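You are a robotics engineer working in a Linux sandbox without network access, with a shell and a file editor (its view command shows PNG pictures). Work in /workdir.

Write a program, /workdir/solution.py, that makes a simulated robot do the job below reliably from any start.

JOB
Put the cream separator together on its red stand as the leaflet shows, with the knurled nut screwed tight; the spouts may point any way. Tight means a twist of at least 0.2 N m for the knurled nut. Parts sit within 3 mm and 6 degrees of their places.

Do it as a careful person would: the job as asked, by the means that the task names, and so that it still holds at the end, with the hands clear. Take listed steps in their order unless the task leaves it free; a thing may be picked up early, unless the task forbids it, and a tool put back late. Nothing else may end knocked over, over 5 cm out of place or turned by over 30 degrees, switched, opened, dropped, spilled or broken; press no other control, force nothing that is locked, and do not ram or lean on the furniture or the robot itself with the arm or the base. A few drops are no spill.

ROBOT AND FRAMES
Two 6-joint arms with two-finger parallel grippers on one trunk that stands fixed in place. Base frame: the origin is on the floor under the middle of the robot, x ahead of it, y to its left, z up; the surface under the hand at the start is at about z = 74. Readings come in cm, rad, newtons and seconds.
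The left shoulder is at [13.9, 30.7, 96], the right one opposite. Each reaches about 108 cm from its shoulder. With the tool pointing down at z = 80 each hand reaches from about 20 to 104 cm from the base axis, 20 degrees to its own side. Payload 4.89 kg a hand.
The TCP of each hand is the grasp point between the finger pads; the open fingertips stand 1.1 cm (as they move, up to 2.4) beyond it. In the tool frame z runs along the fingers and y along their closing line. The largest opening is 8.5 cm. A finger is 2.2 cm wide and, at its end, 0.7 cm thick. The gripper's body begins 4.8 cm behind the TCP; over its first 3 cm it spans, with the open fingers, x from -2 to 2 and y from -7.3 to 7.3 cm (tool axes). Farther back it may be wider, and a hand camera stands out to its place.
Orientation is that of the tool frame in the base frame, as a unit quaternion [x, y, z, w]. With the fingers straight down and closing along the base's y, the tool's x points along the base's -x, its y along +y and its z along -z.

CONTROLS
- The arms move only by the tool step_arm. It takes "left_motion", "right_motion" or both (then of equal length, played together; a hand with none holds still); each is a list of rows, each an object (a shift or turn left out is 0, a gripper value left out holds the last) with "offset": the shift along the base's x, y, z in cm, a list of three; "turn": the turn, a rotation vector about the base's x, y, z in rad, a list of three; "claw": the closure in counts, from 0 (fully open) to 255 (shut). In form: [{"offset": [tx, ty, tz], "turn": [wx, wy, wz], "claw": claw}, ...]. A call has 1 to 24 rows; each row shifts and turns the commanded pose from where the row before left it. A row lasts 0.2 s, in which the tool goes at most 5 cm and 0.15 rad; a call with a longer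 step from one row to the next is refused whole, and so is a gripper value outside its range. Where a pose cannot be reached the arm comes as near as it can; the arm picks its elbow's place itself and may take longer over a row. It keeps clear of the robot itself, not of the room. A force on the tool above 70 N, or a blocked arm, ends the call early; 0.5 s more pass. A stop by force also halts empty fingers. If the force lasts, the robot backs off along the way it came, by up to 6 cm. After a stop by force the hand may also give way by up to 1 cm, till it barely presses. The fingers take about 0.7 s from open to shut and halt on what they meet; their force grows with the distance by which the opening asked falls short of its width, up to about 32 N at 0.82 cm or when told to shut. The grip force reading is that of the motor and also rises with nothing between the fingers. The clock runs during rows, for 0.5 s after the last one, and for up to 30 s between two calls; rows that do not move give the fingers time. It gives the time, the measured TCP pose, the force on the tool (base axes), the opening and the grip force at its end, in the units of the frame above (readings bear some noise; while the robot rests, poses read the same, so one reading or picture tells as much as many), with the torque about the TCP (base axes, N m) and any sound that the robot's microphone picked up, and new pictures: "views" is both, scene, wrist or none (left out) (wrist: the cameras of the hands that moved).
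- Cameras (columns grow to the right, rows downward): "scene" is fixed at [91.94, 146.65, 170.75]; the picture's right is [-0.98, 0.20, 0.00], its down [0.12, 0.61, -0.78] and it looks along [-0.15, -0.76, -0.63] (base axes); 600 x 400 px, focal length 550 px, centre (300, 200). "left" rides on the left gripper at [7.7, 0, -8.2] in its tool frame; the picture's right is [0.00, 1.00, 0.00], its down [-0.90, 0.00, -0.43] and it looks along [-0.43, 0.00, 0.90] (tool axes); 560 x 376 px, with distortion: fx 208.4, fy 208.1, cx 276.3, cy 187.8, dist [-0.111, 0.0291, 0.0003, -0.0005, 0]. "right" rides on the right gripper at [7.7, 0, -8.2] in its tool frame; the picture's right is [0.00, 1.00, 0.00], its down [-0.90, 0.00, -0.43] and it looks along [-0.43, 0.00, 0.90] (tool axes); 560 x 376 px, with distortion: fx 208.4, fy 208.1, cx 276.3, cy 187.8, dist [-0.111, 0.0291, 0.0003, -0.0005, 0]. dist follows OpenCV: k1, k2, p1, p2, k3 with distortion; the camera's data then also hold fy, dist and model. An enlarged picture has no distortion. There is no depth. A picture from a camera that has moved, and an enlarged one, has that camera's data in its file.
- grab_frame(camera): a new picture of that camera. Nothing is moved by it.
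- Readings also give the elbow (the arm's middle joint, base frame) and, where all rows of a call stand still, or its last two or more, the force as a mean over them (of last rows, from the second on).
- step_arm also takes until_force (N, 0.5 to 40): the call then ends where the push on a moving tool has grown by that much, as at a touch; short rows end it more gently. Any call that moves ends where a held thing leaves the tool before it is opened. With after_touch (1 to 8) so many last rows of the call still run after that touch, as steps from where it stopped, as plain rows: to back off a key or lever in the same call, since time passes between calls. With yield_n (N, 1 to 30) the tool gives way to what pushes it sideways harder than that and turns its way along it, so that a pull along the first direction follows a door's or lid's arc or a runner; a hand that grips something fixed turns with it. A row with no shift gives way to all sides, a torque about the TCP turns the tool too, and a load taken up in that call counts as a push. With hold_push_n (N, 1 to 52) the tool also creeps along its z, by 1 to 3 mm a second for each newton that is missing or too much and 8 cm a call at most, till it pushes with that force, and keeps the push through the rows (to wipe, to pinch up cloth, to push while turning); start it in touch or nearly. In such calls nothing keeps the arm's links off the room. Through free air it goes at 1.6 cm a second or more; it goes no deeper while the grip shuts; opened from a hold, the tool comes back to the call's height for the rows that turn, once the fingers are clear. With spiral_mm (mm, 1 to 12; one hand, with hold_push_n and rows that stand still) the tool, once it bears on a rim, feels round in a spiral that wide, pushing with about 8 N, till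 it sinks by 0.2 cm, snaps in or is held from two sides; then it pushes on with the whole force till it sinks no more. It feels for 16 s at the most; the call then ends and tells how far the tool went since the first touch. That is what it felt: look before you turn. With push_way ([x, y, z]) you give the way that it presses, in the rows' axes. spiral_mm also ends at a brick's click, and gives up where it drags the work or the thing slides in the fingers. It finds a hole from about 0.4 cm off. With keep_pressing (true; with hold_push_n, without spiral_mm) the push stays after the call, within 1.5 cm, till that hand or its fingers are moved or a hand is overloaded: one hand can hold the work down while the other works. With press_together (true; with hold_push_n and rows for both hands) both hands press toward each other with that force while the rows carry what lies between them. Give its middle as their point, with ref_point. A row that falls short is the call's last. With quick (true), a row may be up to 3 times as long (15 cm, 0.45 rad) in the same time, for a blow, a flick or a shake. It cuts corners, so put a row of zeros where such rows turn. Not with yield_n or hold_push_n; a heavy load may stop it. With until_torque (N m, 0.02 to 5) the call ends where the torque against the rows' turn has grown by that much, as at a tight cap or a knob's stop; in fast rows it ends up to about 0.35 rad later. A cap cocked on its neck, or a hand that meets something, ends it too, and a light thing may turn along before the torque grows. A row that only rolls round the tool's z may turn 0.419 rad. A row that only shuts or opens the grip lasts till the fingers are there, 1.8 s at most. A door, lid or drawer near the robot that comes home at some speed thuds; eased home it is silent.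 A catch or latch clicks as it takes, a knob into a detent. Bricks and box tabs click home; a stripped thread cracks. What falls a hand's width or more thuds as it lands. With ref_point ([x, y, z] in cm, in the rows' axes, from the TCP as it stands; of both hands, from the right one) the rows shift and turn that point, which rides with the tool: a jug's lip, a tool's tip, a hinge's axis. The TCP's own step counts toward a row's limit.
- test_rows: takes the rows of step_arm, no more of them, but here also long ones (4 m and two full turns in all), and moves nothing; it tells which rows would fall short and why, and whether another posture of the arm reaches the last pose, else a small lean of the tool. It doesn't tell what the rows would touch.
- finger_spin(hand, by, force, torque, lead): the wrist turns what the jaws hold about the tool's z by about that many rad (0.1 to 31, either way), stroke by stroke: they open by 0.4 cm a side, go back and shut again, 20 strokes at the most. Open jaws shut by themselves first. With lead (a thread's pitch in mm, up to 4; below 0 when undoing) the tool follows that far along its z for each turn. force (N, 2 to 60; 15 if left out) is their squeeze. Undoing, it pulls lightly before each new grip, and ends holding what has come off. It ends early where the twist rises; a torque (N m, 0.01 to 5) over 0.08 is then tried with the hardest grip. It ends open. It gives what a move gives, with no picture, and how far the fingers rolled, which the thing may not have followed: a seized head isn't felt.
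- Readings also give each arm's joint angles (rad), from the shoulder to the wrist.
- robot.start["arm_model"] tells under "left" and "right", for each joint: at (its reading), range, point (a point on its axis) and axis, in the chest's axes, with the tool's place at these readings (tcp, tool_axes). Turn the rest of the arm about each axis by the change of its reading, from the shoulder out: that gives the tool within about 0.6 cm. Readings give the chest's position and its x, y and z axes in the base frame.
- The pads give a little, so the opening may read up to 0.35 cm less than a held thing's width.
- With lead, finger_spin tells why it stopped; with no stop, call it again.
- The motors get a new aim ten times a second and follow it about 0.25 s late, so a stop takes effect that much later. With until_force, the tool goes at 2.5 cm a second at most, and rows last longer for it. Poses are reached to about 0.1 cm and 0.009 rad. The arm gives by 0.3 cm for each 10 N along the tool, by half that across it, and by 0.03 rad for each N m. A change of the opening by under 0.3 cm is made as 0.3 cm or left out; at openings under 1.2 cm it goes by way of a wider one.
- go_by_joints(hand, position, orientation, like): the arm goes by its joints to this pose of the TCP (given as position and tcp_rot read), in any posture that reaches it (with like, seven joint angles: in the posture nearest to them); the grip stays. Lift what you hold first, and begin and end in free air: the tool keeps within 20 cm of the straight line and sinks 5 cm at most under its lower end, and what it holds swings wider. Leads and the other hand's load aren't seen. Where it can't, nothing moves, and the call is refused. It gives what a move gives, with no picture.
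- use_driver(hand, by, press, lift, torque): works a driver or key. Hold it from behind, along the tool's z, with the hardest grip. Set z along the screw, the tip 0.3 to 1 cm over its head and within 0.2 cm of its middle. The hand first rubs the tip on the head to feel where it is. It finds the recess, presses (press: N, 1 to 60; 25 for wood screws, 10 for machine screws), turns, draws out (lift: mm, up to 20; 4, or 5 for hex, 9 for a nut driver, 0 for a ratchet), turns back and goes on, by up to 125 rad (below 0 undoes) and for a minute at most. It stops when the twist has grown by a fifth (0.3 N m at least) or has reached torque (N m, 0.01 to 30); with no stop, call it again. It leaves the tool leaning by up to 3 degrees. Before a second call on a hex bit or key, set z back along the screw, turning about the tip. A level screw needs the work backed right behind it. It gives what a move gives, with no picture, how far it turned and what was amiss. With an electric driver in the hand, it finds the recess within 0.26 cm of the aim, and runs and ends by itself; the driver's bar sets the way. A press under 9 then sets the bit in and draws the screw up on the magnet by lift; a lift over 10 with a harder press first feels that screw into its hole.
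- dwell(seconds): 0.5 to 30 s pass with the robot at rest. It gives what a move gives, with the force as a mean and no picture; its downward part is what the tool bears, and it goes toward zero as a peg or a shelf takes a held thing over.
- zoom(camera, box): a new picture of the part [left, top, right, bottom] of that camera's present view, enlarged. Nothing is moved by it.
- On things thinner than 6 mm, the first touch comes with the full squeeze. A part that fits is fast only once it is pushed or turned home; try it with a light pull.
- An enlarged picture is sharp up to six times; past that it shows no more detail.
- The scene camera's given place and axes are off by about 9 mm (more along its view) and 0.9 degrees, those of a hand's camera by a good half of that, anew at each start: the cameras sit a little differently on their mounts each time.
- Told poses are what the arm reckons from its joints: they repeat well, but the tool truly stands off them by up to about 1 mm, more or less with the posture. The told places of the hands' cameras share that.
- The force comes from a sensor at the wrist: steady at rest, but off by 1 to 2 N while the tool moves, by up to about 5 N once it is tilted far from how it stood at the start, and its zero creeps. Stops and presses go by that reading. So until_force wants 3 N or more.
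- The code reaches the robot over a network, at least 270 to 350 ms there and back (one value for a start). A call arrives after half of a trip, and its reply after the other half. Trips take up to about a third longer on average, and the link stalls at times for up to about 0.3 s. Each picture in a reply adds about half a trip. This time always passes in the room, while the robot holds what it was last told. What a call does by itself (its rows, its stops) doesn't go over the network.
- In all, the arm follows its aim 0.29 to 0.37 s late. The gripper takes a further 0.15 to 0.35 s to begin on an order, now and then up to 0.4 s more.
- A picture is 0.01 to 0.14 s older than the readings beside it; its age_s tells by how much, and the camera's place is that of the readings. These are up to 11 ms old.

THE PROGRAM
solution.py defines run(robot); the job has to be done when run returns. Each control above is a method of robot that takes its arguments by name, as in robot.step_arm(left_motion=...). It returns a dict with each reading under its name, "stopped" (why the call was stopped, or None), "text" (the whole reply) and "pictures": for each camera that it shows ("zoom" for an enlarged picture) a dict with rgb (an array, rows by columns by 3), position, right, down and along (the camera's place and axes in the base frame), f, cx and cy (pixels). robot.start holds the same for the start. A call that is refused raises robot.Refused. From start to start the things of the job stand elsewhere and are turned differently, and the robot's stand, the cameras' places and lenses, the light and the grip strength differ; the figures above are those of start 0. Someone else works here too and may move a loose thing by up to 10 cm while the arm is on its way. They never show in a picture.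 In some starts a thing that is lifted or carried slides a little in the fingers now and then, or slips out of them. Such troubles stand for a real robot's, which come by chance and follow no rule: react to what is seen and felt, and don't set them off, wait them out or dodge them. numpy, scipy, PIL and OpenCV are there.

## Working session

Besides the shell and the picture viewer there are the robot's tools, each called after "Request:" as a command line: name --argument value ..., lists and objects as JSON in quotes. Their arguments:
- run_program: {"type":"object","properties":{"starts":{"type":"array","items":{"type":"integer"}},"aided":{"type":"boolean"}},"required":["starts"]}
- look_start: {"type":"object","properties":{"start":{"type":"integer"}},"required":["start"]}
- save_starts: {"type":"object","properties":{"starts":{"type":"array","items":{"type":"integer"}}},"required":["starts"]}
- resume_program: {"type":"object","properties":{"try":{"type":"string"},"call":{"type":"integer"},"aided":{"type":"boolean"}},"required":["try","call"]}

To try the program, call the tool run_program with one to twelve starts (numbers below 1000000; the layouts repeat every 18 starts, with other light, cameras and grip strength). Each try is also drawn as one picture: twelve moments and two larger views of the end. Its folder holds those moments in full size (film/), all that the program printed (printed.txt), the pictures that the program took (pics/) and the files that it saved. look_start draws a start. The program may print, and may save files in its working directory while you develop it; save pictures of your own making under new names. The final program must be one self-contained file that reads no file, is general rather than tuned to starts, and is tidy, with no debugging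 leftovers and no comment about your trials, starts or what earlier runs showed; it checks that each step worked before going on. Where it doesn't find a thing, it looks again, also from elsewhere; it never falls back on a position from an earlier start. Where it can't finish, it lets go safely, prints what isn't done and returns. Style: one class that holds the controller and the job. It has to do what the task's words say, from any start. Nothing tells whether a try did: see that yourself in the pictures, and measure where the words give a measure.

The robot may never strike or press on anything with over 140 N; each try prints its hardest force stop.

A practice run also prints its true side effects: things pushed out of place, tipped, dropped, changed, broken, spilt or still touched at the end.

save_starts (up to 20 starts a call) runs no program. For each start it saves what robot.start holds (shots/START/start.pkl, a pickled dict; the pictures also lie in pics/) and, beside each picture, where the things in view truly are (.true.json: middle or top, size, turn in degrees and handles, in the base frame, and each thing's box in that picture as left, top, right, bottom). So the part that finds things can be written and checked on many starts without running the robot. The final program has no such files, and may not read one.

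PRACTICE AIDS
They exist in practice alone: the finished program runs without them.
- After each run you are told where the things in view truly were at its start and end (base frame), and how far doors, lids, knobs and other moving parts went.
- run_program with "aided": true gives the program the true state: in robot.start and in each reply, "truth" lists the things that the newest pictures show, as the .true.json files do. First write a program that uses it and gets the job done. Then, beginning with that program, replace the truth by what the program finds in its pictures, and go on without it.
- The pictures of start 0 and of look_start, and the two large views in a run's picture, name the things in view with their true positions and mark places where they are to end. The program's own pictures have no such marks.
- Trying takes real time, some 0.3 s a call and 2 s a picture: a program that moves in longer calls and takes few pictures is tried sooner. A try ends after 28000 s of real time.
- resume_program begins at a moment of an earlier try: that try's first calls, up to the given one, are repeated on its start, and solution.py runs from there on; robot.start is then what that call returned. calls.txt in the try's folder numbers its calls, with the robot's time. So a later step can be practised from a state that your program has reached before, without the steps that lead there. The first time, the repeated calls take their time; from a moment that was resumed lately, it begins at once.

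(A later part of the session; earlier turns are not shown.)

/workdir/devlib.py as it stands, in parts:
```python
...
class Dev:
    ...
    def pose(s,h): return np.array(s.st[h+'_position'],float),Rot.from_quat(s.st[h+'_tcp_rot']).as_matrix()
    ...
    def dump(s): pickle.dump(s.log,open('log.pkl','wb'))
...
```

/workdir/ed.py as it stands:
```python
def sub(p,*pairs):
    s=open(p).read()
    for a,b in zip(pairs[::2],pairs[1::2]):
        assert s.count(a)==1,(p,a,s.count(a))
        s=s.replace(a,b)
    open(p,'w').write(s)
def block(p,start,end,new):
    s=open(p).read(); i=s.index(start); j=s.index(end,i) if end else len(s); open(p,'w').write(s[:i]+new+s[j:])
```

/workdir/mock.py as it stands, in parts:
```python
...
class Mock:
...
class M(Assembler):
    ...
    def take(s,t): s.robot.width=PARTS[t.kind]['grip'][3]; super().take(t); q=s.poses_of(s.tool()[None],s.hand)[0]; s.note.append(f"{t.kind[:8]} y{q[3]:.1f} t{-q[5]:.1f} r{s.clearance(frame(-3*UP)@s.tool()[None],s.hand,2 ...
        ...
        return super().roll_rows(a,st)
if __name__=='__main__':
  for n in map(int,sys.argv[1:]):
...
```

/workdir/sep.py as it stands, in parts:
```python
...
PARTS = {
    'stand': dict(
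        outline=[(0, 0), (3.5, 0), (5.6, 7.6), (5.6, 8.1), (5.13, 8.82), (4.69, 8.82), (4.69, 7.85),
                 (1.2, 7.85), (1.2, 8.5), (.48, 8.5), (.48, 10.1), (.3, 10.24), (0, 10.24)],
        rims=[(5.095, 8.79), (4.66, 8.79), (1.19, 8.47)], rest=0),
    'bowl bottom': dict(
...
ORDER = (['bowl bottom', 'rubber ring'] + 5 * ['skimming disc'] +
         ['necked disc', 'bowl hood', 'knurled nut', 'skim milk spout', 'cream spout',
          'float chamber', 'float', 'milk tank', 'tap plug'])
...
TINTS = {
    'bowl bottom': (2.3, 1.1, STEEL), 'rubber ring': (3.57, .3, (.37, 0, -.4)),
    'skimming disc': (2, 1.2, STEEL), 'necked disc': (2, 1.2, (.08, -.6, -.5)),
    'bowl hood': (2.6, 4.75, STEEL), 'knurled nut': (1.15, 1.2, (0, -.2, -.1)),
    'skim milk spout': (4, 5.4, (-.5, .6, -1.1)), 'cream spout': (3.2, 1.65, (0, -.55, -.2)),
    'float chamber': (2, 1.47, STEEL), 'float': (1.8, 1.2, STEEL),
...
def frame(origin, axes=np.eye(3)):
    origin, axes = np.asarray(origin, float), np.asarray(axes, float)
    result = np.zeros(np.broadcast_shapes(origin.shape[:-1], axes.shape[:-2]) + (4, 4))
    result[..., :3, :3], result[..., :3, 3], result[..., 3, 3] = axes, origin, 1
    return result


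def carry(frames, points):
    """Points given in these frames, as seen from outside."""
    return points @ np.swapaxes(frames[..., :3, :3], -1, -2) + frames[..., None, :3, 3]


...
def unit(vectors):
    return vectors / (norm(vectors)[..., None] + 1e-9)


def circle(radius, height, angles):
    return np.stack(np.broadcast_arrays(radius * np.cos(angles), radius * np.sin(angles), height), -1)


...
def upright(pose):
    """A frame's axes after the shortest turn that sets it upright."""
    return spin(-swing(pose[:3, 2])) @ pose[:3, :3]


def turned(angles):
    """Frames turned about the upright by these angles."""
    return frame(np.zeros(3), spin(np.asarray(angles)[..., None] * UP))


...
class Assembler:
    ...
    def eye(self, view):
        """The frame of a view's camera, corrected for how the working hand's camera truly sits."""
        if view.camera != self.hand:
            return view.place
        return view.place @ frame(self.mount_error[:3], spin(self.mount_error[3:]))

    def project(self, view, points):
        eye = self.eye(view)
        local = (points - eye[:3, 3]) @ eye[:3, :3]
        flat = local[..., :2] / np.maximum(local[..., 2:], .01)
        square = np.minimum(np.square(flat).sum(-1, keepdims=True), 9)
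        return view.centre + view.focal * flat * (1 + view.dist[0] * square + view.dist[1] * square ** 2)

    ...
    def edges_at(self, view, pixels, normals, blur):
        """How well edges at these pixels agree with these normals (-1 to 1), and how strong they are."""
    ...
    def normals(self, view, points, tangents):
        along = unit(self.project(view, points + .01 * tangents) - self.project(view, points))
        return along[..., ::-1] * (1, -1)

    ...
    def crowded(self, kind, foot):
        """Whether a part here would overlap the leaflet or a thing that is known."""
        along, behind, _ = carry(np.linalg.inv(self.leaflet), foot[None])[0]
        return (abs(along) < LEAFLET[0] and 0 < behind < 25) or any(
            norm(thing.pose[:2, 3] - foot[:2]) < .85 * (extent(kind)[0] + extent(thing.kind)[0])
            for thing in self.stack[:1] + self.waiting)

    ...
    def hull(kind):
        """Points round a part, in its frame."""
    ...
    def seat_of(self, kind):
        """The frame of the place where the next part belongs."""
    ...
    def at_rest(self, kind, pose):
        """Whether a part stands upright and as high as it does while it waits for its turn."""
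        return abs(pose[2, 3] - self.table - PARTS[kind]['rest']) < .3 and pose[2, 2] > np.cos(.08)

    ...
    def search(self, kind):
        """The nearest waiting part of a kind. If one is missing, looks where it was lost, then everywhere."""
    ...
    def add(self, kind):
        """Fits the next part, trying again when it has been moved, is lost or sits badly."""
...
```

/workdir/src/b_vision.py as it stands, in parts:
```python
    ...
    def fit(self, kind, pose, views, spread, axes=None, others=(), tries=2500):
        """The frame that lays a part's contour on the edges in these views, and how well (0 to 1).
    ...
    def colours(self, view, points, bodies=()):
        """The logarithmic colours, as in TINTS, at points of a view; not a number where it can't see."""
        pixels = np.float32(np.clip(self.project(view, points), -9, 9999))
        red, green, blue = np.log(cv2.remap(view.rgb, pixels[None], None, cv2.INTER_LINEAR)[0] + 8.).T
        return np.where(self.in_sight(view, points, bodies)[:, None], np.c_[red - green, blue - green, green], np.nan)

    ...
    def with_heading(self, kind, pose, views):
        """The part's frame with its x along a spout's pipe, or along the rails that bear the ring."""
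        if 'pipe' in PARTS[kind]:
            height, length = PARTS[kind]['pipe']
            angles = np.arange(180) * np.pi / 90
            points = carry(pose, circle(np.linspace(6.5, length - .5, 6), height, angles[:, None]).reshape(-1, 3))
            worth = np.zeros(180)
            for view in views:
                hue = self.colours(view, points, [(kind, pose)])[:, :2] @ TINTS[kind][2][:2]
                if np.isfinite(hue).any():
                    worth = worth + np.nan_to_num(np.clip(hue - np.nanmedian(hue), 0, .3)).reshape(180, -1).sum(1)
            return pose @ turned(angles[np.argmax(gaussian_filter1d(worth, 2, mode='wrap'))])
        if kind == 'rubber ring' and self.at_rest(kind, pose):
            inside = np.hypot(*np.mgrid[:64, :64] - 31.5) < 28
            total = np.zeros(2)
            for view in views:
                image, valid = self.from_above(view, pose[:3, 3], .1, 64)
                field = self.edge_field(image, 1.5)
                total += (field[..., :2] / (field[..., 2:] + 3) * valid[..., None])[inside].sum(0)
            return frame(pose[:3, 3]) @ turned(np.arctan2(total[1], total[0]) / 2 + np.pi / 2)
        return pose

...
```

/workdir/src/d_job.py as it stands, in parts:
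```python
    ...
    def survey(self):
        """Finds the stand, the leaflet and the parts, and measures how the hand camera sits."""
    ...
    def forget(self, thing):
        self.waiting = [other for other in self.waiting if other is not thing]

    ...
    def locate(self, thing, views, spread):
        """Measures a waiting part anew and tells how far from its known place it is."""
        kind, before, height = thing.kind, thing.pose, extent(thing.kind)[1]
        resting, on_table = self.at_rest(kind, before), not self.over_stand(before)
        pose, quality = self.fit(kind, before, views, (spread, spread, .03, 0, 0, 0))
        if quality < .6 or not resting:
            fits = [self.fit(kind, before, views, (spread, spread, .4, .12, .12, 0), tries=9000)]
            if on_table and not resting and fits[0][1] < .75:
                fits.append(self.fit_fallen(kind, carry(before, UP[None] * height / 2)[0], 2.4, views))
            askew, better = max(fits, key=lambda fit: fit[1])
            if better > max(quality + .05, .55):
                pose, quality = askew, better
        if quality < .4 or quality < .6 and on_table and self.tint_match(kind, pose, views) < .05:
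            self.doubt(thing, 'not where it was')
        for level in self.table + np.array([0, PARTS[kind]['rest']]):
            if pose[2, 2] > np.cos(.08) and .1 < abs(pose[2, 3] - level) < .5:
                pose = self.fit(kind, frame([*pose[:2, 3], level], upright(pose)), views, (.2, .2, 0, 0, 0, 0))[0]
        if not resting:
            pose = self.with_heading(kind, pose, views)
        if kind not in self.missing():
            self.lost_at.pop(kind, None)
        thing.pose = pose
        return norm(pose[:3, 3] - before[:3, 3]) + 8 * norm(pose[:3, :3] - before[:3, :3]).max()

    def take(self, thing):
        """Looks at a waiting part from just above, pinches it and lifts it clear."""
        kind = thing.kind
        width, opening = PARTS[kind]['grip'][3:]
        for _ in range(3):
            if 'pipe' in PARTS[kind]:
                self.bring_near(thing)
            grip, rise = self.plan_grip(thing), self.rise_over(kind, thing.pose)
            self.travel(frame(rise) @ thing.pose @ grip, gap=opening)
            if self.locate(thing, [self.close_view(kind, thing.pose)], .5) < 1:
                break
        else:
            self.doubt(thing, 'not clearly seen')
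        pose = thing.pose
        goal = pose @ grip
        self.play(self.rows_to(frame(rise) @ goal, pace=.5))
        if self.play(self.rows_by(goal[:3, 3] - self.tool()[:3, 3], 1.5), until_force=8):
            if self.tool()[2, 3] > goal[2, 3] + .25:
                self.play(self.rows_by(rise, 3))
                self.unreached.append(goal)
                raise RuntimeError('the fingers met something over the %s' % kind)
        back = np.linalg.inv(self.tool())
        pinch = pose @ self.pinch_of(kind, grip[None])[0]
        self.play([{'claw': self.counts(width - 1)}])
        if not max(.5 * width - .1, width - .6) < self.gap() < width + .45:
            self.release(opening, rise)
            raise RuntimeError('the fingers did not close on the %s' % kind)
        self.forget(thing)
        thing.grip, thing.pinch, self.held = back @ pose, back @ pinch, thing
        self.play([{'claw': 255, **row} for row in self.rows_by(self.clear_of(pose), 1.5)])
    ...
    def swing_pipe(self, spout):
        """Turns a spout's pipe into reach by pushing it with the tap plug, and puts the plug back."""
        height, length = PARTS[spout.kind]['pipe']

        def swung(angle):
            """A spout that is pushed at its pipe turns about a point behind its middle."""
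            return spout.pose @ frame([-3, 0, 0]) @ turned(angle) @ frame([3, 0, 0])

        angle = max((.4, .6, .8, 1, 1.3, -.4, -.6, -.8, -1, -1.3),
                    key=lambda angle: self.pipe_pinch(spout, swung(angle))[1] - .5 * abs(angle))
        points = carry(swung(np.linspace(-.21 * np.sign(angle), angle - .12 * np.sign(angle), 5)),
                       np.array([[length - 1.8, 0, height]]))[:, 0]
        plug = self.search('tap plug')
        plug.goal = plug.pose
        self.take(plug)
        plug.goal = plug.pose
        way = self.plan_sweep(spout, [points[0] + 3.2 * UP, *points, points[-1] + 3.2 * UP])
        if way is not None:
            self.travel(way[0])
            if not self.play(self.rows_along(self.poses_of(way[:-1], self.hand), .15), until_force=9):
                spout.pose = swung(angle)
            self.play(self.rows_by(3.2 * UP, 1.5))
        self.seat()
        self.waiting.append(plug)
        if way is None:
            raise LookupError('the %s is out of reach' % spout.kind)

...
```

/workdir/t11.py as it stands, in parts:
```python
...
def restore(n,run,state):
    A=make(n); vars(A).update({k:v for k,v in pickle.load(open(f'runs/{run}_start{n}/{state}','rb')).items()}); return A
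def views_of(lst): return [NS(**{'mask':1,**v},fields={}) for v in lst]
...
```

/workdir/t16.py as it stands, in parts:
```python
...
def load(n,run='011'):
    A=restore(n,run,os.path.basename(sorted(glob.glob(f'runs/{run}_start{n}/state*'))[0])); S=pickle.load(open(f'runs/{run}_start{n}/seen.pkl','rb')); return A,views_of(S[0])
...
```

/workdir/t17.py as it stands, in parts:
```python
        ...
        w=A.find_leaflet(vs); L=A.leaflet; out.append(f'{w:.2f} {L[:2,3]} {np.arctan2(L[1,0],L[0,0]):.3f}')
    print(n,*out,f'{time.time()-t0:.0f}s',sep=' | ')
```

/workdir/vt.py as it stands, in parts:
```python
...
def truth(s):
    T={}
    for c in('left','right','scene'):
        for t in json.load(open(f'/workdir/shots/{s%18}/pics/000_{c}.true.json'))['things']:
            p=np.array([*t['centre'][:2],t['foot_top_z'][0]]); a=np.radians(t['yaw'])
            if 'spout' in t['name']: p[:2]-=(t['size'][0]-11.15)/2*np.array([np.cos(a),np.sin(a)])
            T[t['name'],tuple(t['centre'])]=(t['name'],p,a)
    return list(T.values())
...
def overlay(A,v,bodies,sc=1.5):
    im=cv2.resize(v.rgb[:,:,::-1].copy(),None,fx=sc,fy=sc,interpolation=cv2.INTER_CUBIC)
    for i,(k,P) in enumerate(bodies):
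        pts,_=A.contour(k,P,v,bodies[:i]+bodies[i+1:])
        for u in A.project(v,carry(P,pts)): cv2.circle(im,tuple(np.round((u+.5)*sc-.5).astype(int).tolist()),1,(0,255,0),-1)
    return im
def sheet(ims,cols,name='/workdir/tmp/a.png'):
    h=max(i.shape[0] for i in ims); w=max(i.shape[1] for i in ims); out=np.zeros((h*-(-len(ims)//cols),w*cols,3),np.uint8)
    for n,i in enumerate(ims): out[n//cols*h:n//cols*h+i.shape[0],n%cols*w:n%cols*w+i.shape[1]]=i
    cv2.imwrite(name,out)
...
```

View /workdir/tmp/a.png

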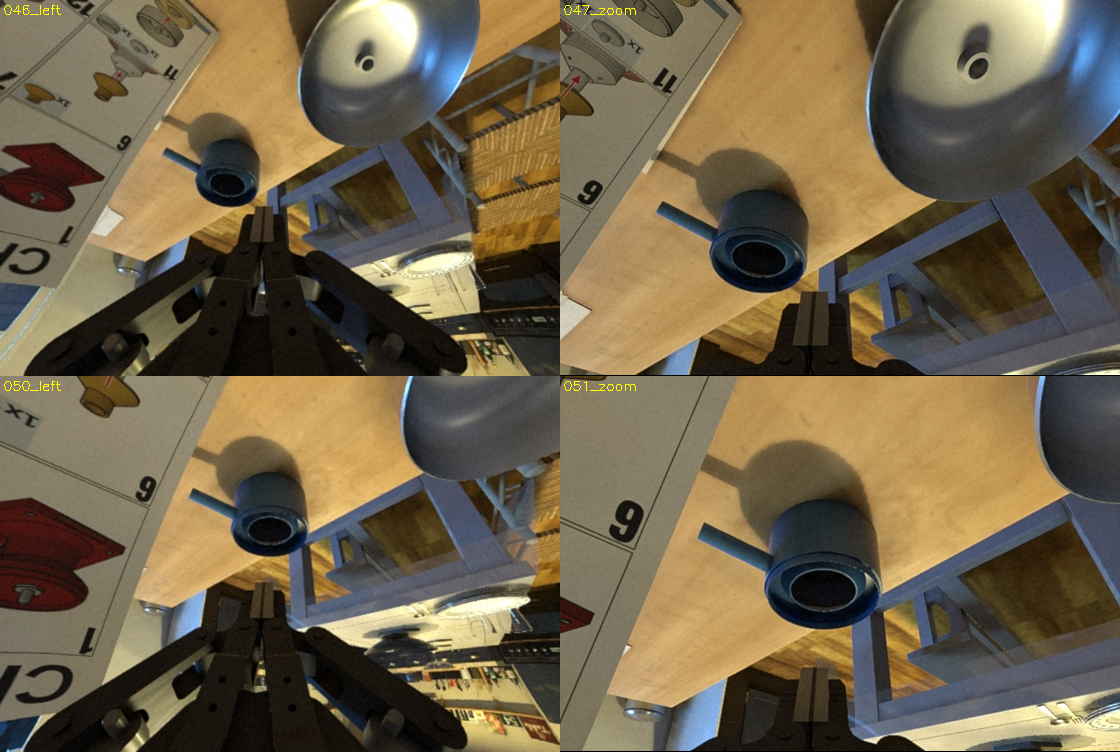

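```bash
cd /workdir && python3 - <<'E'
from ed import *
sub('src/b_vision.py',
"""                hue = self.colours(view, points, [(kind, pose)])[:, :2] @ TINTS[kind][2][:2]
                if np.isfinite(hue).any():
                    worth = worth + np.nan_to_num(np.clip(hue - np.nanmedian(hue), 0, .3)).reshape(180, -1).sum(1)
""",
"""                hue = (self.colours(view, points, [(kind, pose)])[:, :2] @ TINTS[kind][2][:2]).reshape(180, -1)
                flanks = np.fmax(np.roll(hue, 7, 0), np.roll(hue, -7, 0))
                worth = worth + np.nan_to_num(np.clip(hue - flanks, -.1, .3)).sum(1)
""")
E
cat > t28.py <<'E'
from t11 import *
import glob,re
bad=0;N=0;errs=[]
for d in sorted(glob.glob('runs/0[12]*_start*')):
    if not os.path.exists(d+'/fits.pkl') or int(d[5:8])<12: continue
    n=int(d.split('start')[1]); L=open(d+'/log.txt').read().split('\n')
    sts=sorted(glob.glob(d+'/state*'))
    if not sts: continue
    A=restore(n,d[5:8],os.path.basename(sts[0]))
    done=set()
    for f in pickle.load(open(d+'/fits.pkl','rb')):
        if 'spout' in f['kind'] and len(f['views'])==2 and f['q']>.5 and f['n'] not in done:
            done.add(f['n'])
            l=[l for l in L if l.split()[:1]==[str(f['n'])] and 'heading '+f['kind'] in l and 'aw' in l]
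            if not l: continue
            t=float(l[0].split('aw ')[-1]); old=float(re.search(r'spout (-?\d+)',l[0]).group(1))
            P=A.with_heading(f['kind'],f['P'],views_of(f['views'])); h=np.degrees(np.arctan2(P[1,0],P[0,0]))
            e=(h-t+180)%360-180; eo=(old-t+180)%360-180; errs.append((e,eo))
            if abs(e)>6 or abs(eo)>6: print(d,f['n'],f['kind'],f['P'][:3,3],'true',t,'new',round(e),'old',round(eo))
E=np.array(errs); print(len(E),np.median(np.abs(E),0))
E
python3 t28.py
```

```text
runs/013_start35 199 skim milk spout [111.63  50.87  73.98] true -133.0 new 137 old 1
runs/014_start10 53 skim milk spout [107.98  51.41  73.97] true -164.0 new 2 old -64
runs/022_start10 40 skim milk spout [117.86  42.63  73.98] true -122.0 new 2 old -160
runs/022_start10 52 skim milk spout [117.87  42.6   73.97] true -122.0 new 0 old -160
107 [1. 1.]
```

```bash
cd /workdir && cat > t29.py <<'E'
from t11 import *
import glob
ims=[]
for d,nn in (('runs/013_start35',199),('runs/014_start10',53)):
    n=int(d.split('start')[1]); A=restore(n,d[5:8],os.path.basename(sorted(glob.glob(d+'/state*'))[0]))
    f=[f for f in pickle.load(open(d+'/fits.pkl','rb')) if f['n']==nn][0]
    for v in views_of(f['views']): ims.append(overlay(A,v,[(f['kind'],f['P'])],1))
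sheet(ims,2)
E
python3 t29.py
```

```text
(no output)
```

View /workdir/tmp/a.png

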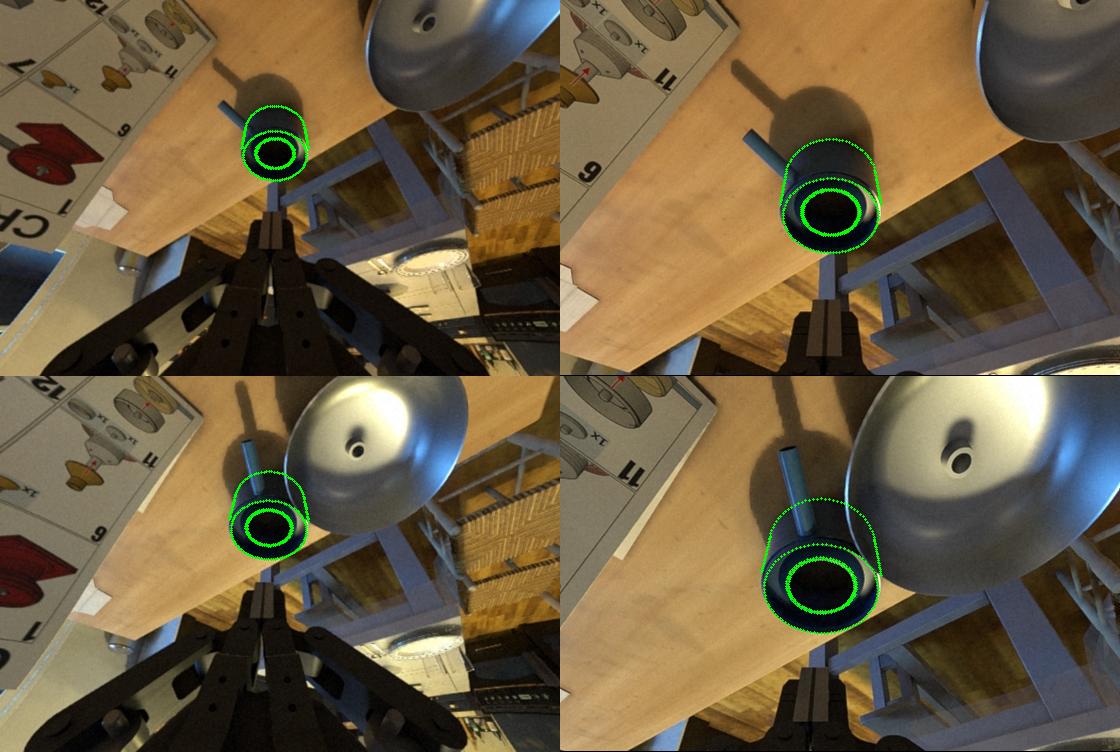

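```bash
cd /workdir && cat > t30.py <<'E'
from t11 import *
import glob,re
cases=[]
if not os.path.exists('tmp/head.pkl'):
  for d in sorted(glob.glob('runs/0[12]*_start*')):
    if not os.path.exists(d+'/fits.pkl') or int(d[5:8])<12: continue
    n=int(d.split('start')[1]); L=open(d+'/log.txt').read().split('\n')
    sts=sorted(glob.glob(d+'/state*'))
    if not sts: continue
    done=set()
    for f in pickle.load(open(d+'/fits.pkl','rb')):
        if 'spout' in f['kind'] and len(f['views'])==2 and f['q']>.5 and f['n'] not in done:
            done.add(f['n'])
            l=[l for l in L if l.split()[:1]==[str(f['n'])] and 'heading '+f['kind'] in l and 'aw' in l]
            if l: cases.append((d,n,os.path.basename(sts[0]),f,float(l[0].split('aw ')[-1])))
  pickle.dump(cases,open('tmp/head.pkl','wb'))
cases=pickle.load(open('tmp/head.pkl','rb'))
R=[]
for d,n,st,f,t in cases:
    A=restore(n,d[5:8],st); kind,pose=f['kind'],f['P']; height,length=PARTS[kind]['pipe']; angles=np.arange(180)*np.pi/90
    points=carry(pose,circle(np.linspace(6.5,length-.5,6),height,angles[:,None]).reshape(-1,3))
    ways=np.repeat(circle(1,0,angles),6,0)@pose[:3,:3].T
    out={}
    for view in views_of(f['views']):
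        hue=(A.colours(view,points,[(kind,pose)])[:,:2]@TINTS[kind][2][:2]).reshape(180,-1)
        def add(k,v): out[k]=out.get(k,0)+v
        add('old',np.nan_to_num(np.clip(hue-np.nanmedian(hue),0,.3)).sum(1))
        add('flank',np.nan_to_num(np.clip(hue-np.fmax(np.roll(hue,7,0),np.roll(hue,-7,0)),-.1,.3)).sum(1))
        aside=unit(np.cross(ways,points-A.eye(view)[:3,3])); N=A.normals(view,points,ways)
        for r in (.55,.65,.75):
          for bl in (1.,2.):
            e=[A.edges_at(view,A.project(view,(points+s*r*aside)[None]),N[None],bl)[0][0] for s in (1,-1)]
            add(f'e{r}_{bl}',(np.minimum(*e)*np.isfinite(hue).ravel()).reshape(180,-1).sum(1))
    R.append((kind,t-np.degrees(np.arctan2(pose[1,0],pose[0,0])),out,d,f['n']))
pickle.dump(R,open('tmp/head2.pkl','wb'))
def ev(name,fn):
    m=[]
    for kind,t,o,d,n in R:
        w=gaussian_filter1d(fn(o),1,mode='wrap'); off=np.abs((np.arange(180)*2-t+180)%360-180)
        m.append(w[off>15].max()/max(w[off<6].max(),1e-6))
    m=np.array(m); print(name,np.sort(m)[::-1][:7],np.median(m).round(2))
for k in R[0][2]: ev(k,lambda o:o[k])
for k in list(R[0][2])[2:]:
    ev('prod '+k,lambda o:np.maximum(o[k],0)*np.maximum(o['flank'],0))
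    ev('prodold '+k,lambda o:np.maximum(o[k],0)*np.maximum(o['old'],0))
    ev('sum '+k,lambda o:o[k]*.3+o['flank'])
E
python3 t30.py
```

```text
old [1.02 1.   0.99 0.84 0.84 0.84 0.84] 0.42
flank [0.98 0.96 0.93 0.92 0.92 0.91 0.87] 0.07
e0.55_1.0 [1.01 1.   0.95 0.47 0.32 0.3  0.27] 0.03
e0.55_2.0 [1.39 1.37 1.2  0.51 0.43 0.36 0.35] 0.11
e0.65_1.0 [1.29 1.2  1.19 0.4  0.29 0.28 0.22] 0.04
e0.65_2.0 [1.7  1.64 1.43 0.48 0.47 0.39 0.39] 0.1
e0.75_1.0 [1.74 1.66 1.62 0.53 0.36 0.34 0.33] 0.05
e0.75_2.0 [2.47 2.27 1.84 0.72 0.48 0.48 0.43] 0.11
prod e0.55_1.0 [0.1  0.04 0.02 0.02 0.01 0.01 0.01] 0.0
prodold e0.55_1.0 [0.14 0.1  0.09 0.09 0.09 0.09 0.09] 0.0
sum e0.55_1.0 [0.47 0.46 0.45 0.43 0.4  0.38 0.37] -0.0
prod e0.55_2.0 [0.28 0.22 0.22 0.19 0.15 0.15 0.14] 0.0
prodold e0.55_2.0 [0.27 0.26 0.22 0.21 0.2  0.19 0.17] 0.0
sum e0.55_2.0 [0.61 0.58 0.57 0.57 0.51 0.5  0.48] 0.02
prod e0.65_1.0 [0.26 0.08 0.05 0.03 0.02 0.02 0.01] 0.0
prodold e0.65_1.0 [0.23 0.19 0.16 0.15 0.15 0.12 0.12] 0.0
sum e0.65_1.0 [0.59 0.49 0.46 0.43 0.4  0.38 0.37] -0.0
prod e0.65_2.0 [0.44 0.28 0.27 0.2  0.19 0.19 0.16] 0.0
prodold e0.65_2.0 [0.4  0.29 0.27 0.26 0.24 0.22 0.21] 0.0
sum e0.65_2.0 [0.71 0.61 0.61 0.58 0.52 0.52 0.49] 0.02
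prod e0.75_1.0 [0.51 0.21 0.13 0.12 0.1  0.07 0.07] 0.0
prodold e0.75_1.0 [0.46 0.32 0.28 0.27 0.25 0.21 0.2 ] 0.0
sum e0.75_1.0 [0.76 0.55 0.53 0.49 0.47 0.47 0.45] -0.0
prod e0.75_2.0 [0.66 0.37 0.35 0.27 0.27 0.25 0.23] 0.0
prodold e0.75_2.0 [0.6  0.41 0.36 0.34 0.34 0.29 0.28] 0.0
sum e0.75_2.0 [0.83 0.67 0.66 0.64 0.59 0.57 0.54] 0.02
```

```bash
cd /workdir && python3 - <<'E'
from ed import *
block('src/b_vision.py',"        if 'pipe' in PARTS[kind]:\n            height, length = PARTS[kind]['pipe']\n            angles = np.arange(180)","        if kind == 'rubber ring' and self.at_rest(kind, pose):\n            inside",
"""        if 'pipe' in PARTS[kind]:
            height, length = PARTS[kind]['pipe']
            angles = np.arange(180) * np.pi / 90
            points = carry(pose, circle(np.linspace(6.5, length - .5, 6), height, angles[:, None]))
            ways = circle(1, 0, angles[:, None]) @ pose[:3, :3].T
            colour, edges = np.full(180, .05), np.full(180, .3)
            for view in views:
                hue = self.colours(view, points.reshape(-1, 3), [(kind, pose)])[:, :2] @ TINTS[kind][2][:2]
                hue = hue.reshape(180, -1)
                colour += np.nansum(np.clip(hue - np.fmax(np.roll(hue, 7, 0), np.roll(hue, -7, 0)), -.1, .3), 1)
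                aside = .55 * unit(np.cross(ways, points - self.eye(view)[:3, 3]))
                sides = [self.edges_at(view, self.project(view, side), self.normals(view, side, ways), 1.)[0]
                         for side in (points + aside, points - aside)]
                edges += (np.minimum(*sides) * np.isfinite(hue)).sum(1)
            worth = gaussian_filter1d(np.maximum(colour, 0) * np.maximum(edges, 0), 1, mode='wrap')
            return pose @ turned(angles[np.argmax(worth + .2 * (angles == 0))])
""")
sub('src/d_job.py',
"""            if pose[2, 2] > np.cos(.08) and .1 < abs(pose[2, 3] - level) < .5:
                pose = self.fit(kind, frame([*pose[:2, 3], level], upright(pose)), views, (.2, .2, 0, 0, 0, 0))[0]
        if not resting:
            pose""",
"""            if pose[2, 2] > np.cos(.08) and .1 < abs(pose[2, 3] - level) < .5:
                flat, fair = self.fit(kind, frame([*pose[:2, 3], level], upright(pose)), views, (.2, .2, 0, 0, 0, 0))
                pose = flat if fair > quality - .15 else pose
        if kind == 'rubber ring' and not resting:
            pose""")
E
python3 t28.py
```

```text
runs/014_start10 53 skim milk spout [107.98  51.41  73.97] true -164.0 new 2 old -64
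runs/022_start10 40 skim milk spout [117.86  42.63  73.98] true -122.0 new 0 old -160
runs/022_start10 52 skim milk spout [117.87  42.6   73.97] true -122.0 new 0 old -160
107 [1. 1.]
```

```bash
cd /workdir && grep -H "PRINT Try" runs/01[0-3]_start*/log.txt runs/021_start*/log.txt | sed 's/runs\///; s/\/log.txt//; s/PRINT Trying again: //' | awk '{k=$1; $1=""; a[k]=a[k] " |" $0} END{for(k in a) print k, substr(a[k],1,260)}' | sort
```

```text
010_start0:332  | 748 the milk tank is out of reach | 748 the milk tank is out of reach | 748 the milk tank is out of reach | 748 the milk tank is out of reach | 748 the milk tank is out of reach | 748 the milk tank is out of reach
010_start5:  | 59 120 the rubber ring is out of reach | 59 120 the rubber ring is out of reach | 59 120 the rubber ring is out of reach | 59 120 the rubber ring is out of reach | 59 120 the rubber ring is out of reach | 59 120 the rubber ring is out of reach
010_start8:  | 45 90 the skim milk spout slipped from the fingers | 71 132 there is no clear way for the left hand | 71 132 there is no clear way for the left hand | 71 132 there is no clear way for the left hand | 71 132 there is no clear way for the left hand | 71 132 t
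011_start0:153  | 302 the tap plug does not go down onto its seat
011_start0:192  | 374 the tap plug does not go down onto its seat
011_start0:230  | 444 the tap plug does not go down onto its seat
011_start0:271  | 519 the tap plug does not go down onto its seat
011_start0:312  | 593 the tap plug does not go down onto its seat
011_start0:351  | 664 the tap plug does not go down onto its seat
011_start0:391  | 737 the tap plug does not go down onto its seat
011_start12:283  | 649 the float does not go down onto its seat
011_start12:322  | 716 the float does not go down onto its seat
011_start12:362  | 783 the float does not go down onto its seat
011_start12:402  | 850 the float does not go down onto its seat
011_start12:440  | 916 the float does not go down onto its seat
011_start4:  | 30 60 the fingers did not close on the bowl bottom | 32 62 the bowl bottom is not where it was
011_start7:128  | 246 the tap plug is not where it was
011_start8:125  | 240 the float does not go down onto its seat
011_start8:166  | 312 the float does not go down onto its seat
011_start8:204  | 380 the float does not go down onto its seat
011_start8:244  | 449 the float does not go down onto its seat
011_start8:284  | 519 the float does not go down onto its seat
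011_start8:323  | 590 the float does not go down onto its seat
011_start8:412  | 761 the tap plug does not go down onto its seat
011_start8:450  | 833 the tap plug does not go down onto its seat
011_start8:489  | 906 the tap plug does not go down onto its seat
011_start8:529  | 981 the tap plug does not go down onto its seat
011_start8:567  | 1056 the tap plug does not go down onto its seat
011_start8:607  | 1133 the tap plug does not go down onto its seat
011_start8:648  | 1212 the tap plug does not go down onto its seat
011_start9:  | 55 108 the skim milk spout is out of reach | 58 111 the skim milk spout is out of reach | 61 114 the skim milk spout is out of reach | 64 117 the skim milk spout is out of reach | 67 120 the skim milk spout is out of reach | 70 124 the skim milk spout is ou
012_start3:157  | 370 the tap plug is not where it was
012_start8:  | 59 115 the fingers did not close on the float | 61 117 the float is not where it was
013_start18:142  | 313 the knurled nut is not where it was
013_start20:  | 30 58 the fingers did not close on the bowl bottom | 32 60 the bowl bottom is not where it was
013_start20:162  | 343 the knurled nut slipped from the fingers
013_start21:  | 41 86 the right hand did not get where it should | 44 90 the right hand did not get where it should | 47 94 the right hand did not get where it should | 50 98 the right hand did not get where it should | 53 102 the right hand did not get where it should | 5
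013_start25:230  | 596 the skim milk spout slipped from the fingers
013_start27:  | 30 60 the fingers did not close on the bowl bottom | 32 61 the bowl bottom is not where it was
013_start27:159  | 349 the knurled nut slipped from the fingers
013_start32:226  | 548 the fingers did not close on the float chamber
013_start32:228  | 550 the float chamber is not where it was
013_start32:266  | 620 the float slipped from the fingers
013_start34:  | 59 127 the skimming disc slipped from the fingers
013_start34:128  | 270 the skimming disc is not where it was
013_start34:145  | 297 the skimming disc is not where it was
013_start34:162  | 324 the skimming disc is not where it was
013_start34:179  | 350 the skimming disc is not where it was
013_start34:196  | 376 the skimming disc is not where it was
013_start34:213  | 402 the skimming disc is not where it was
013_start34:230  | 428 the skimming disc is not where it was
021_start37:  | 85 181 the milk tank is not where it was | 94 190 the milk tank is out of reach | 94 190 the milk tank is out of reach | 94 190 the milk tank is out of reach | 94 190 the milk tank is out of reach | 94 190 the milk tank is out of reach | 94 190 the milk tan
021_start38:  | 72 149 the float is not where it was
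021_start41:  | 35 75 the skim milk spout slipped from the fingers
021_start44:  | 30 65 the skim milk spout is not where it was
```

```bash
cd /workdir && grep -h -B3 "not where it was" runs/01[1-4]_start*/log.txt runs/02[12]_start*/log.txt | grep -v PRINT | grep "fit" | awk '!s[$1 $4]++' | cut -c1-170 | head -30; python3 - <<'E'
from vt import *
for n in (0,2,3,4,7,10): print(n,[(k[:9],p[:2].round(0).tolist(),round(np.degrees(a))) for k,p,a in truth(n) if k in('skim milk spout','milk tank','cream spout','tap plug','float chamber')])
E
```

```text
 32    62    fit bowl bottom q0.10 [ 61.2  -16.76  73.99] d [ 0.58 -1.34  0.01] tilt [-0. -0.] TRUE [ 56.3 -21.8] [74.0, 83.3] tilt 0 yaw -150.0
128   246    fit tap plug q0.17 [ 71.45 -28.28  85.41] d [-0.99 -2.23 -0.  ] tilt [ 0.6 -9.1] TRUE [ 75.6 -38.3] [74.3, 82.8] tilt 135 yaw 140.0
157   370    fit tap plug q0.14 [ 72.86 -25.78  97.3 ] d [ 0.25  0.44 -0.  ] tilt [-0.4 -0.2] TRUE [ 85.8 -28.4] [78.4, 85.7] tilt 54 yaw 6.0
 61   117    fit float q0.09 [66.01 41.81 73.97] d [ 0.07 -0.02  0.  ] tilt [-0.  0.] TRUE [58.8 46.3] [74.0, 76.8] tilt 0 yaw -121.0
142   313    fit knurled nut q0.00 [58.95 -7.26 74.  ] d [0. 0. 0.] tilt [ 0. -0.] TRUE [53.1 -8.9] [74.0, 75.2] tilt 0 yaw -175.0
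228   550    fit float chamber q0.18 [77.9  58.76 73.96] d [ 0.48  2.74 -0.  ] tilt [ 0. -0.] TRUE [77.9 61.1] [74.0, 78.7] tilt 0 yaw -124.0
128   270    fit skimming disc q0.03 [96.95 42.27 76.44] d [ 0.45  0.46 -0.  ] tilt [-0.  0.] TRUE [69.7 32.8] [83.9, 86.0] tilt 0 yaw -157.0
145   297    fit skimming disc q0.03 [97.06 42.8  76.44] d [ 0.17  0.93 -0.  ] tilt [-0. -0.] TRUE [69.7 32.8] [83.9, 86.0] tilt 0 yaw -157.0
162   324    fit skimming disc q0.03 [96.97 42.31 76.44] d [0.26 0.4  0.  ] tilt [-0.  0.] TRUE [69.7 32.8] [83.9, 86.0] tilt 0 yaw -157.0
179   350    fit skimming disc q0.01 [96.69 42.71 76.44] d [-0.13  0.91 -0.  ] tilt [-0.  0.] TRUE [69.7 32.8] [83.9, 86.0] tilt 0 yaw -157.0
196   376    fit skimming disc q0.03 [97.01 42.81 76.44] d [ 0.37  0.97 -0.  ] tilt [-0.  0.] TRUE [69.7 32.8] [83.9, 86.0] tilt 0 yaw -157.0
213   402    fit skimming disc q0.08 [94.91 40.39 76.45] d [-1.58 -1.47  0.01] tilt [-0.  0.] TRUE [69.7 32.8] [83.9, 86.0] tilt 0 yaw -157.0
230   428    fit skimming disc q0.04 [96.99 42.28 76.44] d [ 0.19  0.35 -0.  ] tilt [-0.  0.] TRUE [69.7 32.8] [83.9, 86.0] tilt 0 yaw -157.0
140   273    fit skimming disc q0.08 [105.62  50.1   74.03] d [ 1.1  -0.13  0.  ] tilt [0. 0.] TRUE [69.7 32.9] [83.9, 86.0] tilt 0 yaw -131.0
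106   209    fit float chamber q0.11 [73.56 53.51 73.96] d [-0.72  0.27  0.02] tilt [-0. -0.] TRUE [80.5 45.4] [74.0, 78.7] tilt 0 yaw -134.0
 91   170    fit float chamber q0.11 [76.13 50.91 74.02] d [ 0.63 -2.46  0.03] tilt [-0. -0.] TRUE [77.7 47.7] [74.0, 78.7] tilt 0 yaw -153.0
144   285    fit skimming disc q0.04 [97.14 45.43 76.46] d [-0.06  0.44 -0.  ] tilt [0. 0.] TRUE [69.6 32.8] [83.9, 86.0] tilt 0 yaw -159.0
101   196    fit skimming disc q-0.00 [102.57 -33.46  74.01] d [ 0.18 -0.13  0.  ] tilt [0. 0.] TRUE [ 72.5 -26.1] [83.9, 86.0] tilt 0 yaw -170.0
115   233    fit skimming disc q0.22 [ 57.06 -18.62  74.  ] d [ 0.68  0.79 -0.01] tilt [-0.  0.] TRUE [ 55.  -19.4] [74.0, 76.0] tilt 180 yaw -3.0
189   383    fit necked disc q0.34 [69.23 32.99 85.99] d [-0.2   0.04  0.01] tilt [0.5 2.3] TRUE [69.6 32.9] [84.9, 88.5] tilt 0 yaw -154.0
 85   181    fit milk tank q0.76 [91.68 67.24 73.98] d [-0.14  0.06 -0.01] tilt [ 0. -0.] TRUE [91.7 67.3] [74.0, 81.9] tilt 0 yaw -135.0
 72   149    fit float q0.07 [66.86 45.93 74.01] d [-0.34 -0.05 -0.  ] tilt [0. 0.] TRUE [61.8 43.4] [74.0, 76.8] tilt 0 yaw -131.0
 30    65    fit skim milk spout q0.05 [114.7   50.42  74.02] d [1.56 0.31 0.01] tilt [-0.  0.] TRUE [107.8  45.8] [74.0, 81.1] tilt 0 yaw -135.0
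357   691    fit skimming disc q0.18 [44.52 16.02 76.45] d [0.74 0.43 0.  ] tilt [-0. -0.] TRUE [44.3 16.4] [73.3, 80.1] tilt 135 yaw -91.0
 33    71    fit skim milk spout q0.07 [112.96  48.75  73.98] d [ 0.67 -0.91  0.  ] tilt [-0.  0.] TRUE [117.78  42.72] [74.0, 81.1] tilt 0 yaw -122.0
 59   130    fit float chamber q0.23 [75.72 53.12 74.01] d [ 2.08 -0.78  0.01] tilt [ 0. -0.] TRUE [81.4 53.9] [74.0, 78.7] tilt 0 yaw -120.0
 97   187    fit skimming disc q0.23 [52.55 23.7  76.46] d [-0.16  0.95  0.01] tilt [ 0. -0.] TRUE [42.1 22.5] [76.4, 78.5] tilt 0 yaw -131.0
298   530    fit skimming disc q0.23 [52.64 22.46 76.46] d [0.52 0.29 0.  ] tilt [ 0. -0.] TRUE [42.1 22.5] [76.4, 78.5] tilt 0 yaw -131.0
354   620    fit skimming disc q0.22 [32.06 11.02 76.46] d [0.32 0.26 0.  ] tilt [0. 0.] TRUE [31.   9.6] [76.4, 78.5] tilt 0 yaw -131.0
173   344    fit skimming disc q0.17 [47.98 10.03 76.45] d [-0.68 -0.51 -0.01] tilt [ 0. -0.] TRUE [40.1 11.3] [81.6, 83.9] tilt 2 yaw -138.0
0 [('skim milk', [111.0, 46.0], -140), ('cream spo', [84.0, 39.0], 42), ('float cha', [77.0, 57.0], -142), ('milk tank', [90.0, 68.0], -135), ('tap plug', [50.0, 0.0], -109)]
2 [('skim milk', [112.0, 44.0], -116), ('cream spo', [86.0, 40.0], 45), ('float cha', [77.0, 54.0], -142), ('milk tank', [91.0, 68.0], -136), ('tap plug', [49.0, 5.0], -166)]
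3 [('skim milk', [113.0, -51.0], 176), ('cream spo', [89.0, -33.0], 7), ('float cha', [93.0, -15.0], -174), ('milk tank', [112.0, -21.0], 176), ('tap plug', [34.0, -41.0], -158)]
4 [('skim milk', [111.0, -50.0], -162), ('cream spo', [88.0, -29.0], 4), ('float cha', [92.0, -14.0], 170), ('milk tank', [112.0, -27.0], 179), ('tap plug', [35.0, -33.0], -155)]
7 [('skim milk', [111.0, -51.0], -159), ('cream spo', [91.0, -32.0], -6), ('float cha', [92.0, -14.0], -169), ('milk tank', [111.0, -22.0], -177), ('tap plug', [32.0, -31.0], 159)]
10 [('skim milk', [112.0, 50.0], -123), ('cream spo', [84.0, 42.0], 50), ('float cha', [74.0, 53.0], -132), ('milk tank', [98.0, 61.0], -130), ('tap plug', [53.0, -2.0], -171)]
```

View /workdir/start0/pics/000_scene.png

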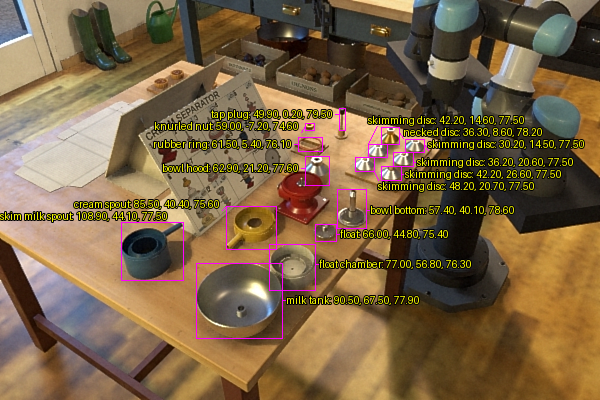

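```bash
cd /workdir && python3 - <<'E'
from ed import *
sub('src/d_job.py',
"""        plug.goal = plug.pose
        self.take(plug)
        plug.goal = plug.pose
""",
"""        plug.goal = self.plug_stand
        self.take(plug)
""")
E
cat > t31.py <<'E'
from mock import *
import io,contextlib
def setup(n):
    r=Mock(n); A=M(r); r.A=A; A.B=n in(3,4,7); A.T=truth(n); A.note=[]; A.j=(n%3-1)*2; r.width=0
    A.survey()
    for k in ORDER[:10]:
        t=next(t for t in A.waiting if t.kind==k); t.pose=A.seat_of(k); A.forget(t); A.stack.append(t)
    A.plug_stand=next(t for t in A.waiting if t.kind=='tap plug').pose
    return r,A
if __name__=='__main__':
  kind=sys.argv[1]; mode=sys.argv[2]
  for n in map(int,sys.argv[3:]):
    rng=np.random.default_rng(n)
    for i in range(8):
        r,A=setup(n)
        for k in ORDER[10:ORDER.index(kind)]:
            t=next(t for t in A.waiting if t.kind==k); t.pose=A.seat_of(k); A.forget(t); A.stack.append(t)
        t=next(t for t in A.waiting if t.kind==kind); A.forget(t); p0=t.pose.copy()
        for _ in range(200):
            sh=circle(rng.uniform(5,10) if mode=='move' else rng.uniform(0,5),0,i*np.pi/4+rng.uniform(-.4,.4)); t.pose=frame(sh)@p0@turned(0 if mode=='move' else rng.uniform(-1,1))
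            pts=carry(t.pose,A.hull(kind)); x,y,z=carry(np.linalg.inv(A.leaflet),pts).T
            if not A.crowded(kind,t.pose[:3,3]) and not ((np.abs(x)<21.5)&(y>z*.57-1)&(y<30)).any(): break
        else: continue
        A.waiting.append(t); p=t.pose.copy(); t0=time.time(); out=io.StringIO()
        with contextlib.redirect_stdout(out):
            try: A.add(kind); res='ok  '
            except LookupError as e: res='FAIL '+str(e)
        print(n,i,p[:2,3].round(0),round(np.degrees(np.arctan2(p[1,0],p[0,0]))),res,f'{time.time()-t0:.0f}s','|'.join(x[:60] for x in A.note)[:200],out.getvalue()[:80].replace('\n','/'),flush=True)
E
(python3 t31.py 'skim milk spout' move 0 2 10 > tmp/o1.txt 2>&1 &  python3 t31.py 'skim milk spout' move 3 4 > tmp/o2.txt 2>&1; wait); cat tmp/o1.txt tmp/o2.txt
```

```text
0 0 [119.  45.] -140 ok   4s DRAG r2.0 t[ 0.68 -0.31 -0.67] [119.2  44.5]->[112.3  48.5] |skim mil y-2.4 t-0.8 r7.5 Trying again: the fingers did not close on the skim milk spout/
0 1 [116.  48.] -140 ok   4s DRAG r3.1 t[ 0.47  0.04 -0.88] [116.  48.]->[113.   53.2] wa|skim mil y3.1 t-0.8 r6.0 Trying again: the fingers did not close on the skim milk spout/
0 2 [108.  55.] -140 ok   0s skim mil y-2.2 t-0.6 r4.4 
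0 3 [105.  51.] -140 ok   0s skim mil y-1.9 t-0.4 r6.3 
0 4 [104.  43.] -140 ok   0s skim mil y-1.9 t-0.4 r4.7 
0 5 [103.  43.] -140 ok   0s skim mil y-1.9 t-0.2 r5.6 
0 6 [111.  40.] -140 ok   2s skim mil y-2.7 t-0.6 r5.2 
0 7 [114.  41.] -140 ok   1s skim mil y-2.7 t-0.9 r5.1 
2 0 [118.  43.] -116 FAIL the skim milk spout is out of reach 5s tap plug y-0.0 t-0.0 r9.6 
2 1 [120.  48.] -116 FAIL the skim milk spout is out of reach 5s tap plug y-0.0 t-0.0 r9.6 
2 2 [110.  52.] -116 ok   1s skim mil y-2.5 t-0.6 r5.7 
2 3 [109.  50.] -116 ok   1s skim mil y-2.3 t-0.6 r7.4 
2 4 [102.  48.] -116 ok   0s skim mil y-2.0 t-0.2 r5.1 
2 7 [115.  40.] -116 FAIL the skim milk spout is out of reach 5s tap plug y-0.0 t-0.0 r9.6 
10 0 [122.  47.] -123 FAIL the skim milk spout is out of reach 5s tap plug y-0.1 t-0.0 r9.5 
10 1 [120.  54.] -123 FAIL the skim milk spout is out of reach 5s tap plug y-0.1 t-0.0 r9.5 
10 2 [114.  57.] -123 ok   3s DRAG r2.6 t[ 0.63  0.4  -0.66] [114.5  56.9]->[110.2  52.7] |skim mil y3.1 t-0.8 r3.1 Trying again: the fingers did not close on the skim milk spout/
10 3 [108.  53.] -123 ok   15s skim mil y-2.7 t-0.8 r4.1 Trying again: there is no clear way for the left hand/
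10 4 [107.  48.] -123 ok   2s skim mil y2.0 t-0.8 r1.6 
10 5 [109.  44.] -123 ok   3s skim mil y-2.4 t-0.6 r3.3 
10 6 [115.  44.] -123 ok   4s DRAG r1.6 t[ 0.61 -0.59 -0.53] [114.7  43.6]->[108.9  45.2] |skim mil y-2.4 t-0.6 r2.4 Trying again: the fingers did not close on the skim milk spout/
10 7 [117.  44.] -123 ok   8s tap plug y-0.1 t-0.0 r9.5|sweep r[4.9 4.1 4.4 5.3 6.2 4.8 7.5] t[[0.55, -0.33], [0.55,|SWING ->-169|DRAG r3.6 t[ 0.4  -0.01 -0.92] [115.6  45.6]->[107.6  45.6] |skim mil y2.8 t-0.6 r2.9 Trying again: the fingers did not close on the skim milk spout/
Traceback (most recent call last):
  File "/workdir/t31.py", line 26, in <module>
    try: A.add(kind); res='ok  '
         ~~~~~^^^^^^
  File "/workdir/sep.py", line 1384, in add
    thing = self.search(kind)
  File "/workdir/sep.py", line 1057, in search
    if kind in self.missing():
               ~~~~~~~~~~~~^^
  File "/workdir/sep.py", line 572, in missing
    kinds.remove(thing.kind)
    ~~~~~~~~~~~~^^^^^^^^^^^^
ValueError: list.remove(x): x not in list
```

```bash
cd /workdir && python3 - <<'E'
from vt import *
print([t[0] for t in truth(3)]); print([t[0] for t in truth(4)])
E
sed -i 's/A.T=truth(n); A.note=\[\]; A.j=(n%3-1)\*2; r.width=0/A.T=[t for t in truth(n) if t[0] in ORDER]; A.note=[]; A.j=(n%3-1)*2; r.width=0/' t31.py; grep -n "leaflet" runs/013_start2[0-5]/log.txt runs/022_start*/log.txt | awk 'NR%2==0' | cut -c1-120
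```

```text
['bowl bottom', 'rubber ring', 'skimming disc', 'skimming disc', 'skimming disc', 'skimming disc', 'skimming disc', 'necked disc', 'bowl hood', 'skim milk spout', 'cream spout', 'float chamber', 'float', 'milk tank', 'tap plug', 'knurled nut']
['bowl bottom', 'rubber ring', 'skimming disc', 'skimming disc', 'skimming disc', 'skimming disc', 'skimming disc', 'necked disc', 'bowl hood', 'skim milk spout', 'cream spout', 'float chamber', 'float', 'milk tank', 'tap plug', 'knurled nut']
runs/013_start20/log.txt:7: 24    32 leaflet 2.06 [80.71 23.32] -133.3
runs/013_start21/log.txt:7: 24    35 leaflet 1.92 [ 72.67 -42.63] 179.4
runs/013_start22/log.txt:7: 24    35 leaflet 1.7 [ 74.35 -39.82] 176.4
runs/013_start23/log.txt:7: 24    35 leaflet 2.06 [81.5  23.27] -131.7
runs/013_start24/log.txt:7: 24    32 leaflet 2.01 [83.32 27.13] -135.2
runs/013_start25/log.txt:7: 24    35 leaflet 1.95 [ 74.06 -41.41] 179.5
runs/022_start0/log.txt:7: 24    35 leaflet 2.18 [83.6  24.55] -136.3
runs/022_start10/log.txt:7: 24    36 leaflet 1.7 [82.72 26.78] -130.5
runs/022_start11/log.txt:7: 24    37 leaflet 1.94 [80.38 26.55] -137.4
runs/022_start14/log.txt:7: 24    35 leaflet 2.17 [81.46 23.99] -137.5
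runs/022_start2/log.txt:7: 24    34 leaflet 2.11 [80.97 23.36] -134.3
runs/022_start3/log.txt:7: 24    37 leaflet 1.85 [ 72.61 -42.87] 179.9
runs/022_start4/log.txt:7: 24    35 leaflet 2.21 [ 74.76 -40.24] 176.7
runs/022_start5/log.txt:7: 24    37 leaflet 2.01 [81.44 23.2 ] -131.6
runs/022_start6/log.txt:7: 24    34 leaflet 2.07 [83.38 27.13] -135.2
runs/022_start7/log.txt:7: 24    35 leaflet 1.57 [ 74.21 -41.29] 179.1
runs/022_start8/log.txt:7: 24    37 leaflet 2.08 [82.17 23.84] -133.5
runs/022_start9/log.txt:7: 24    36 leaflet 1.98 [78.99 25.28] -133.2
```

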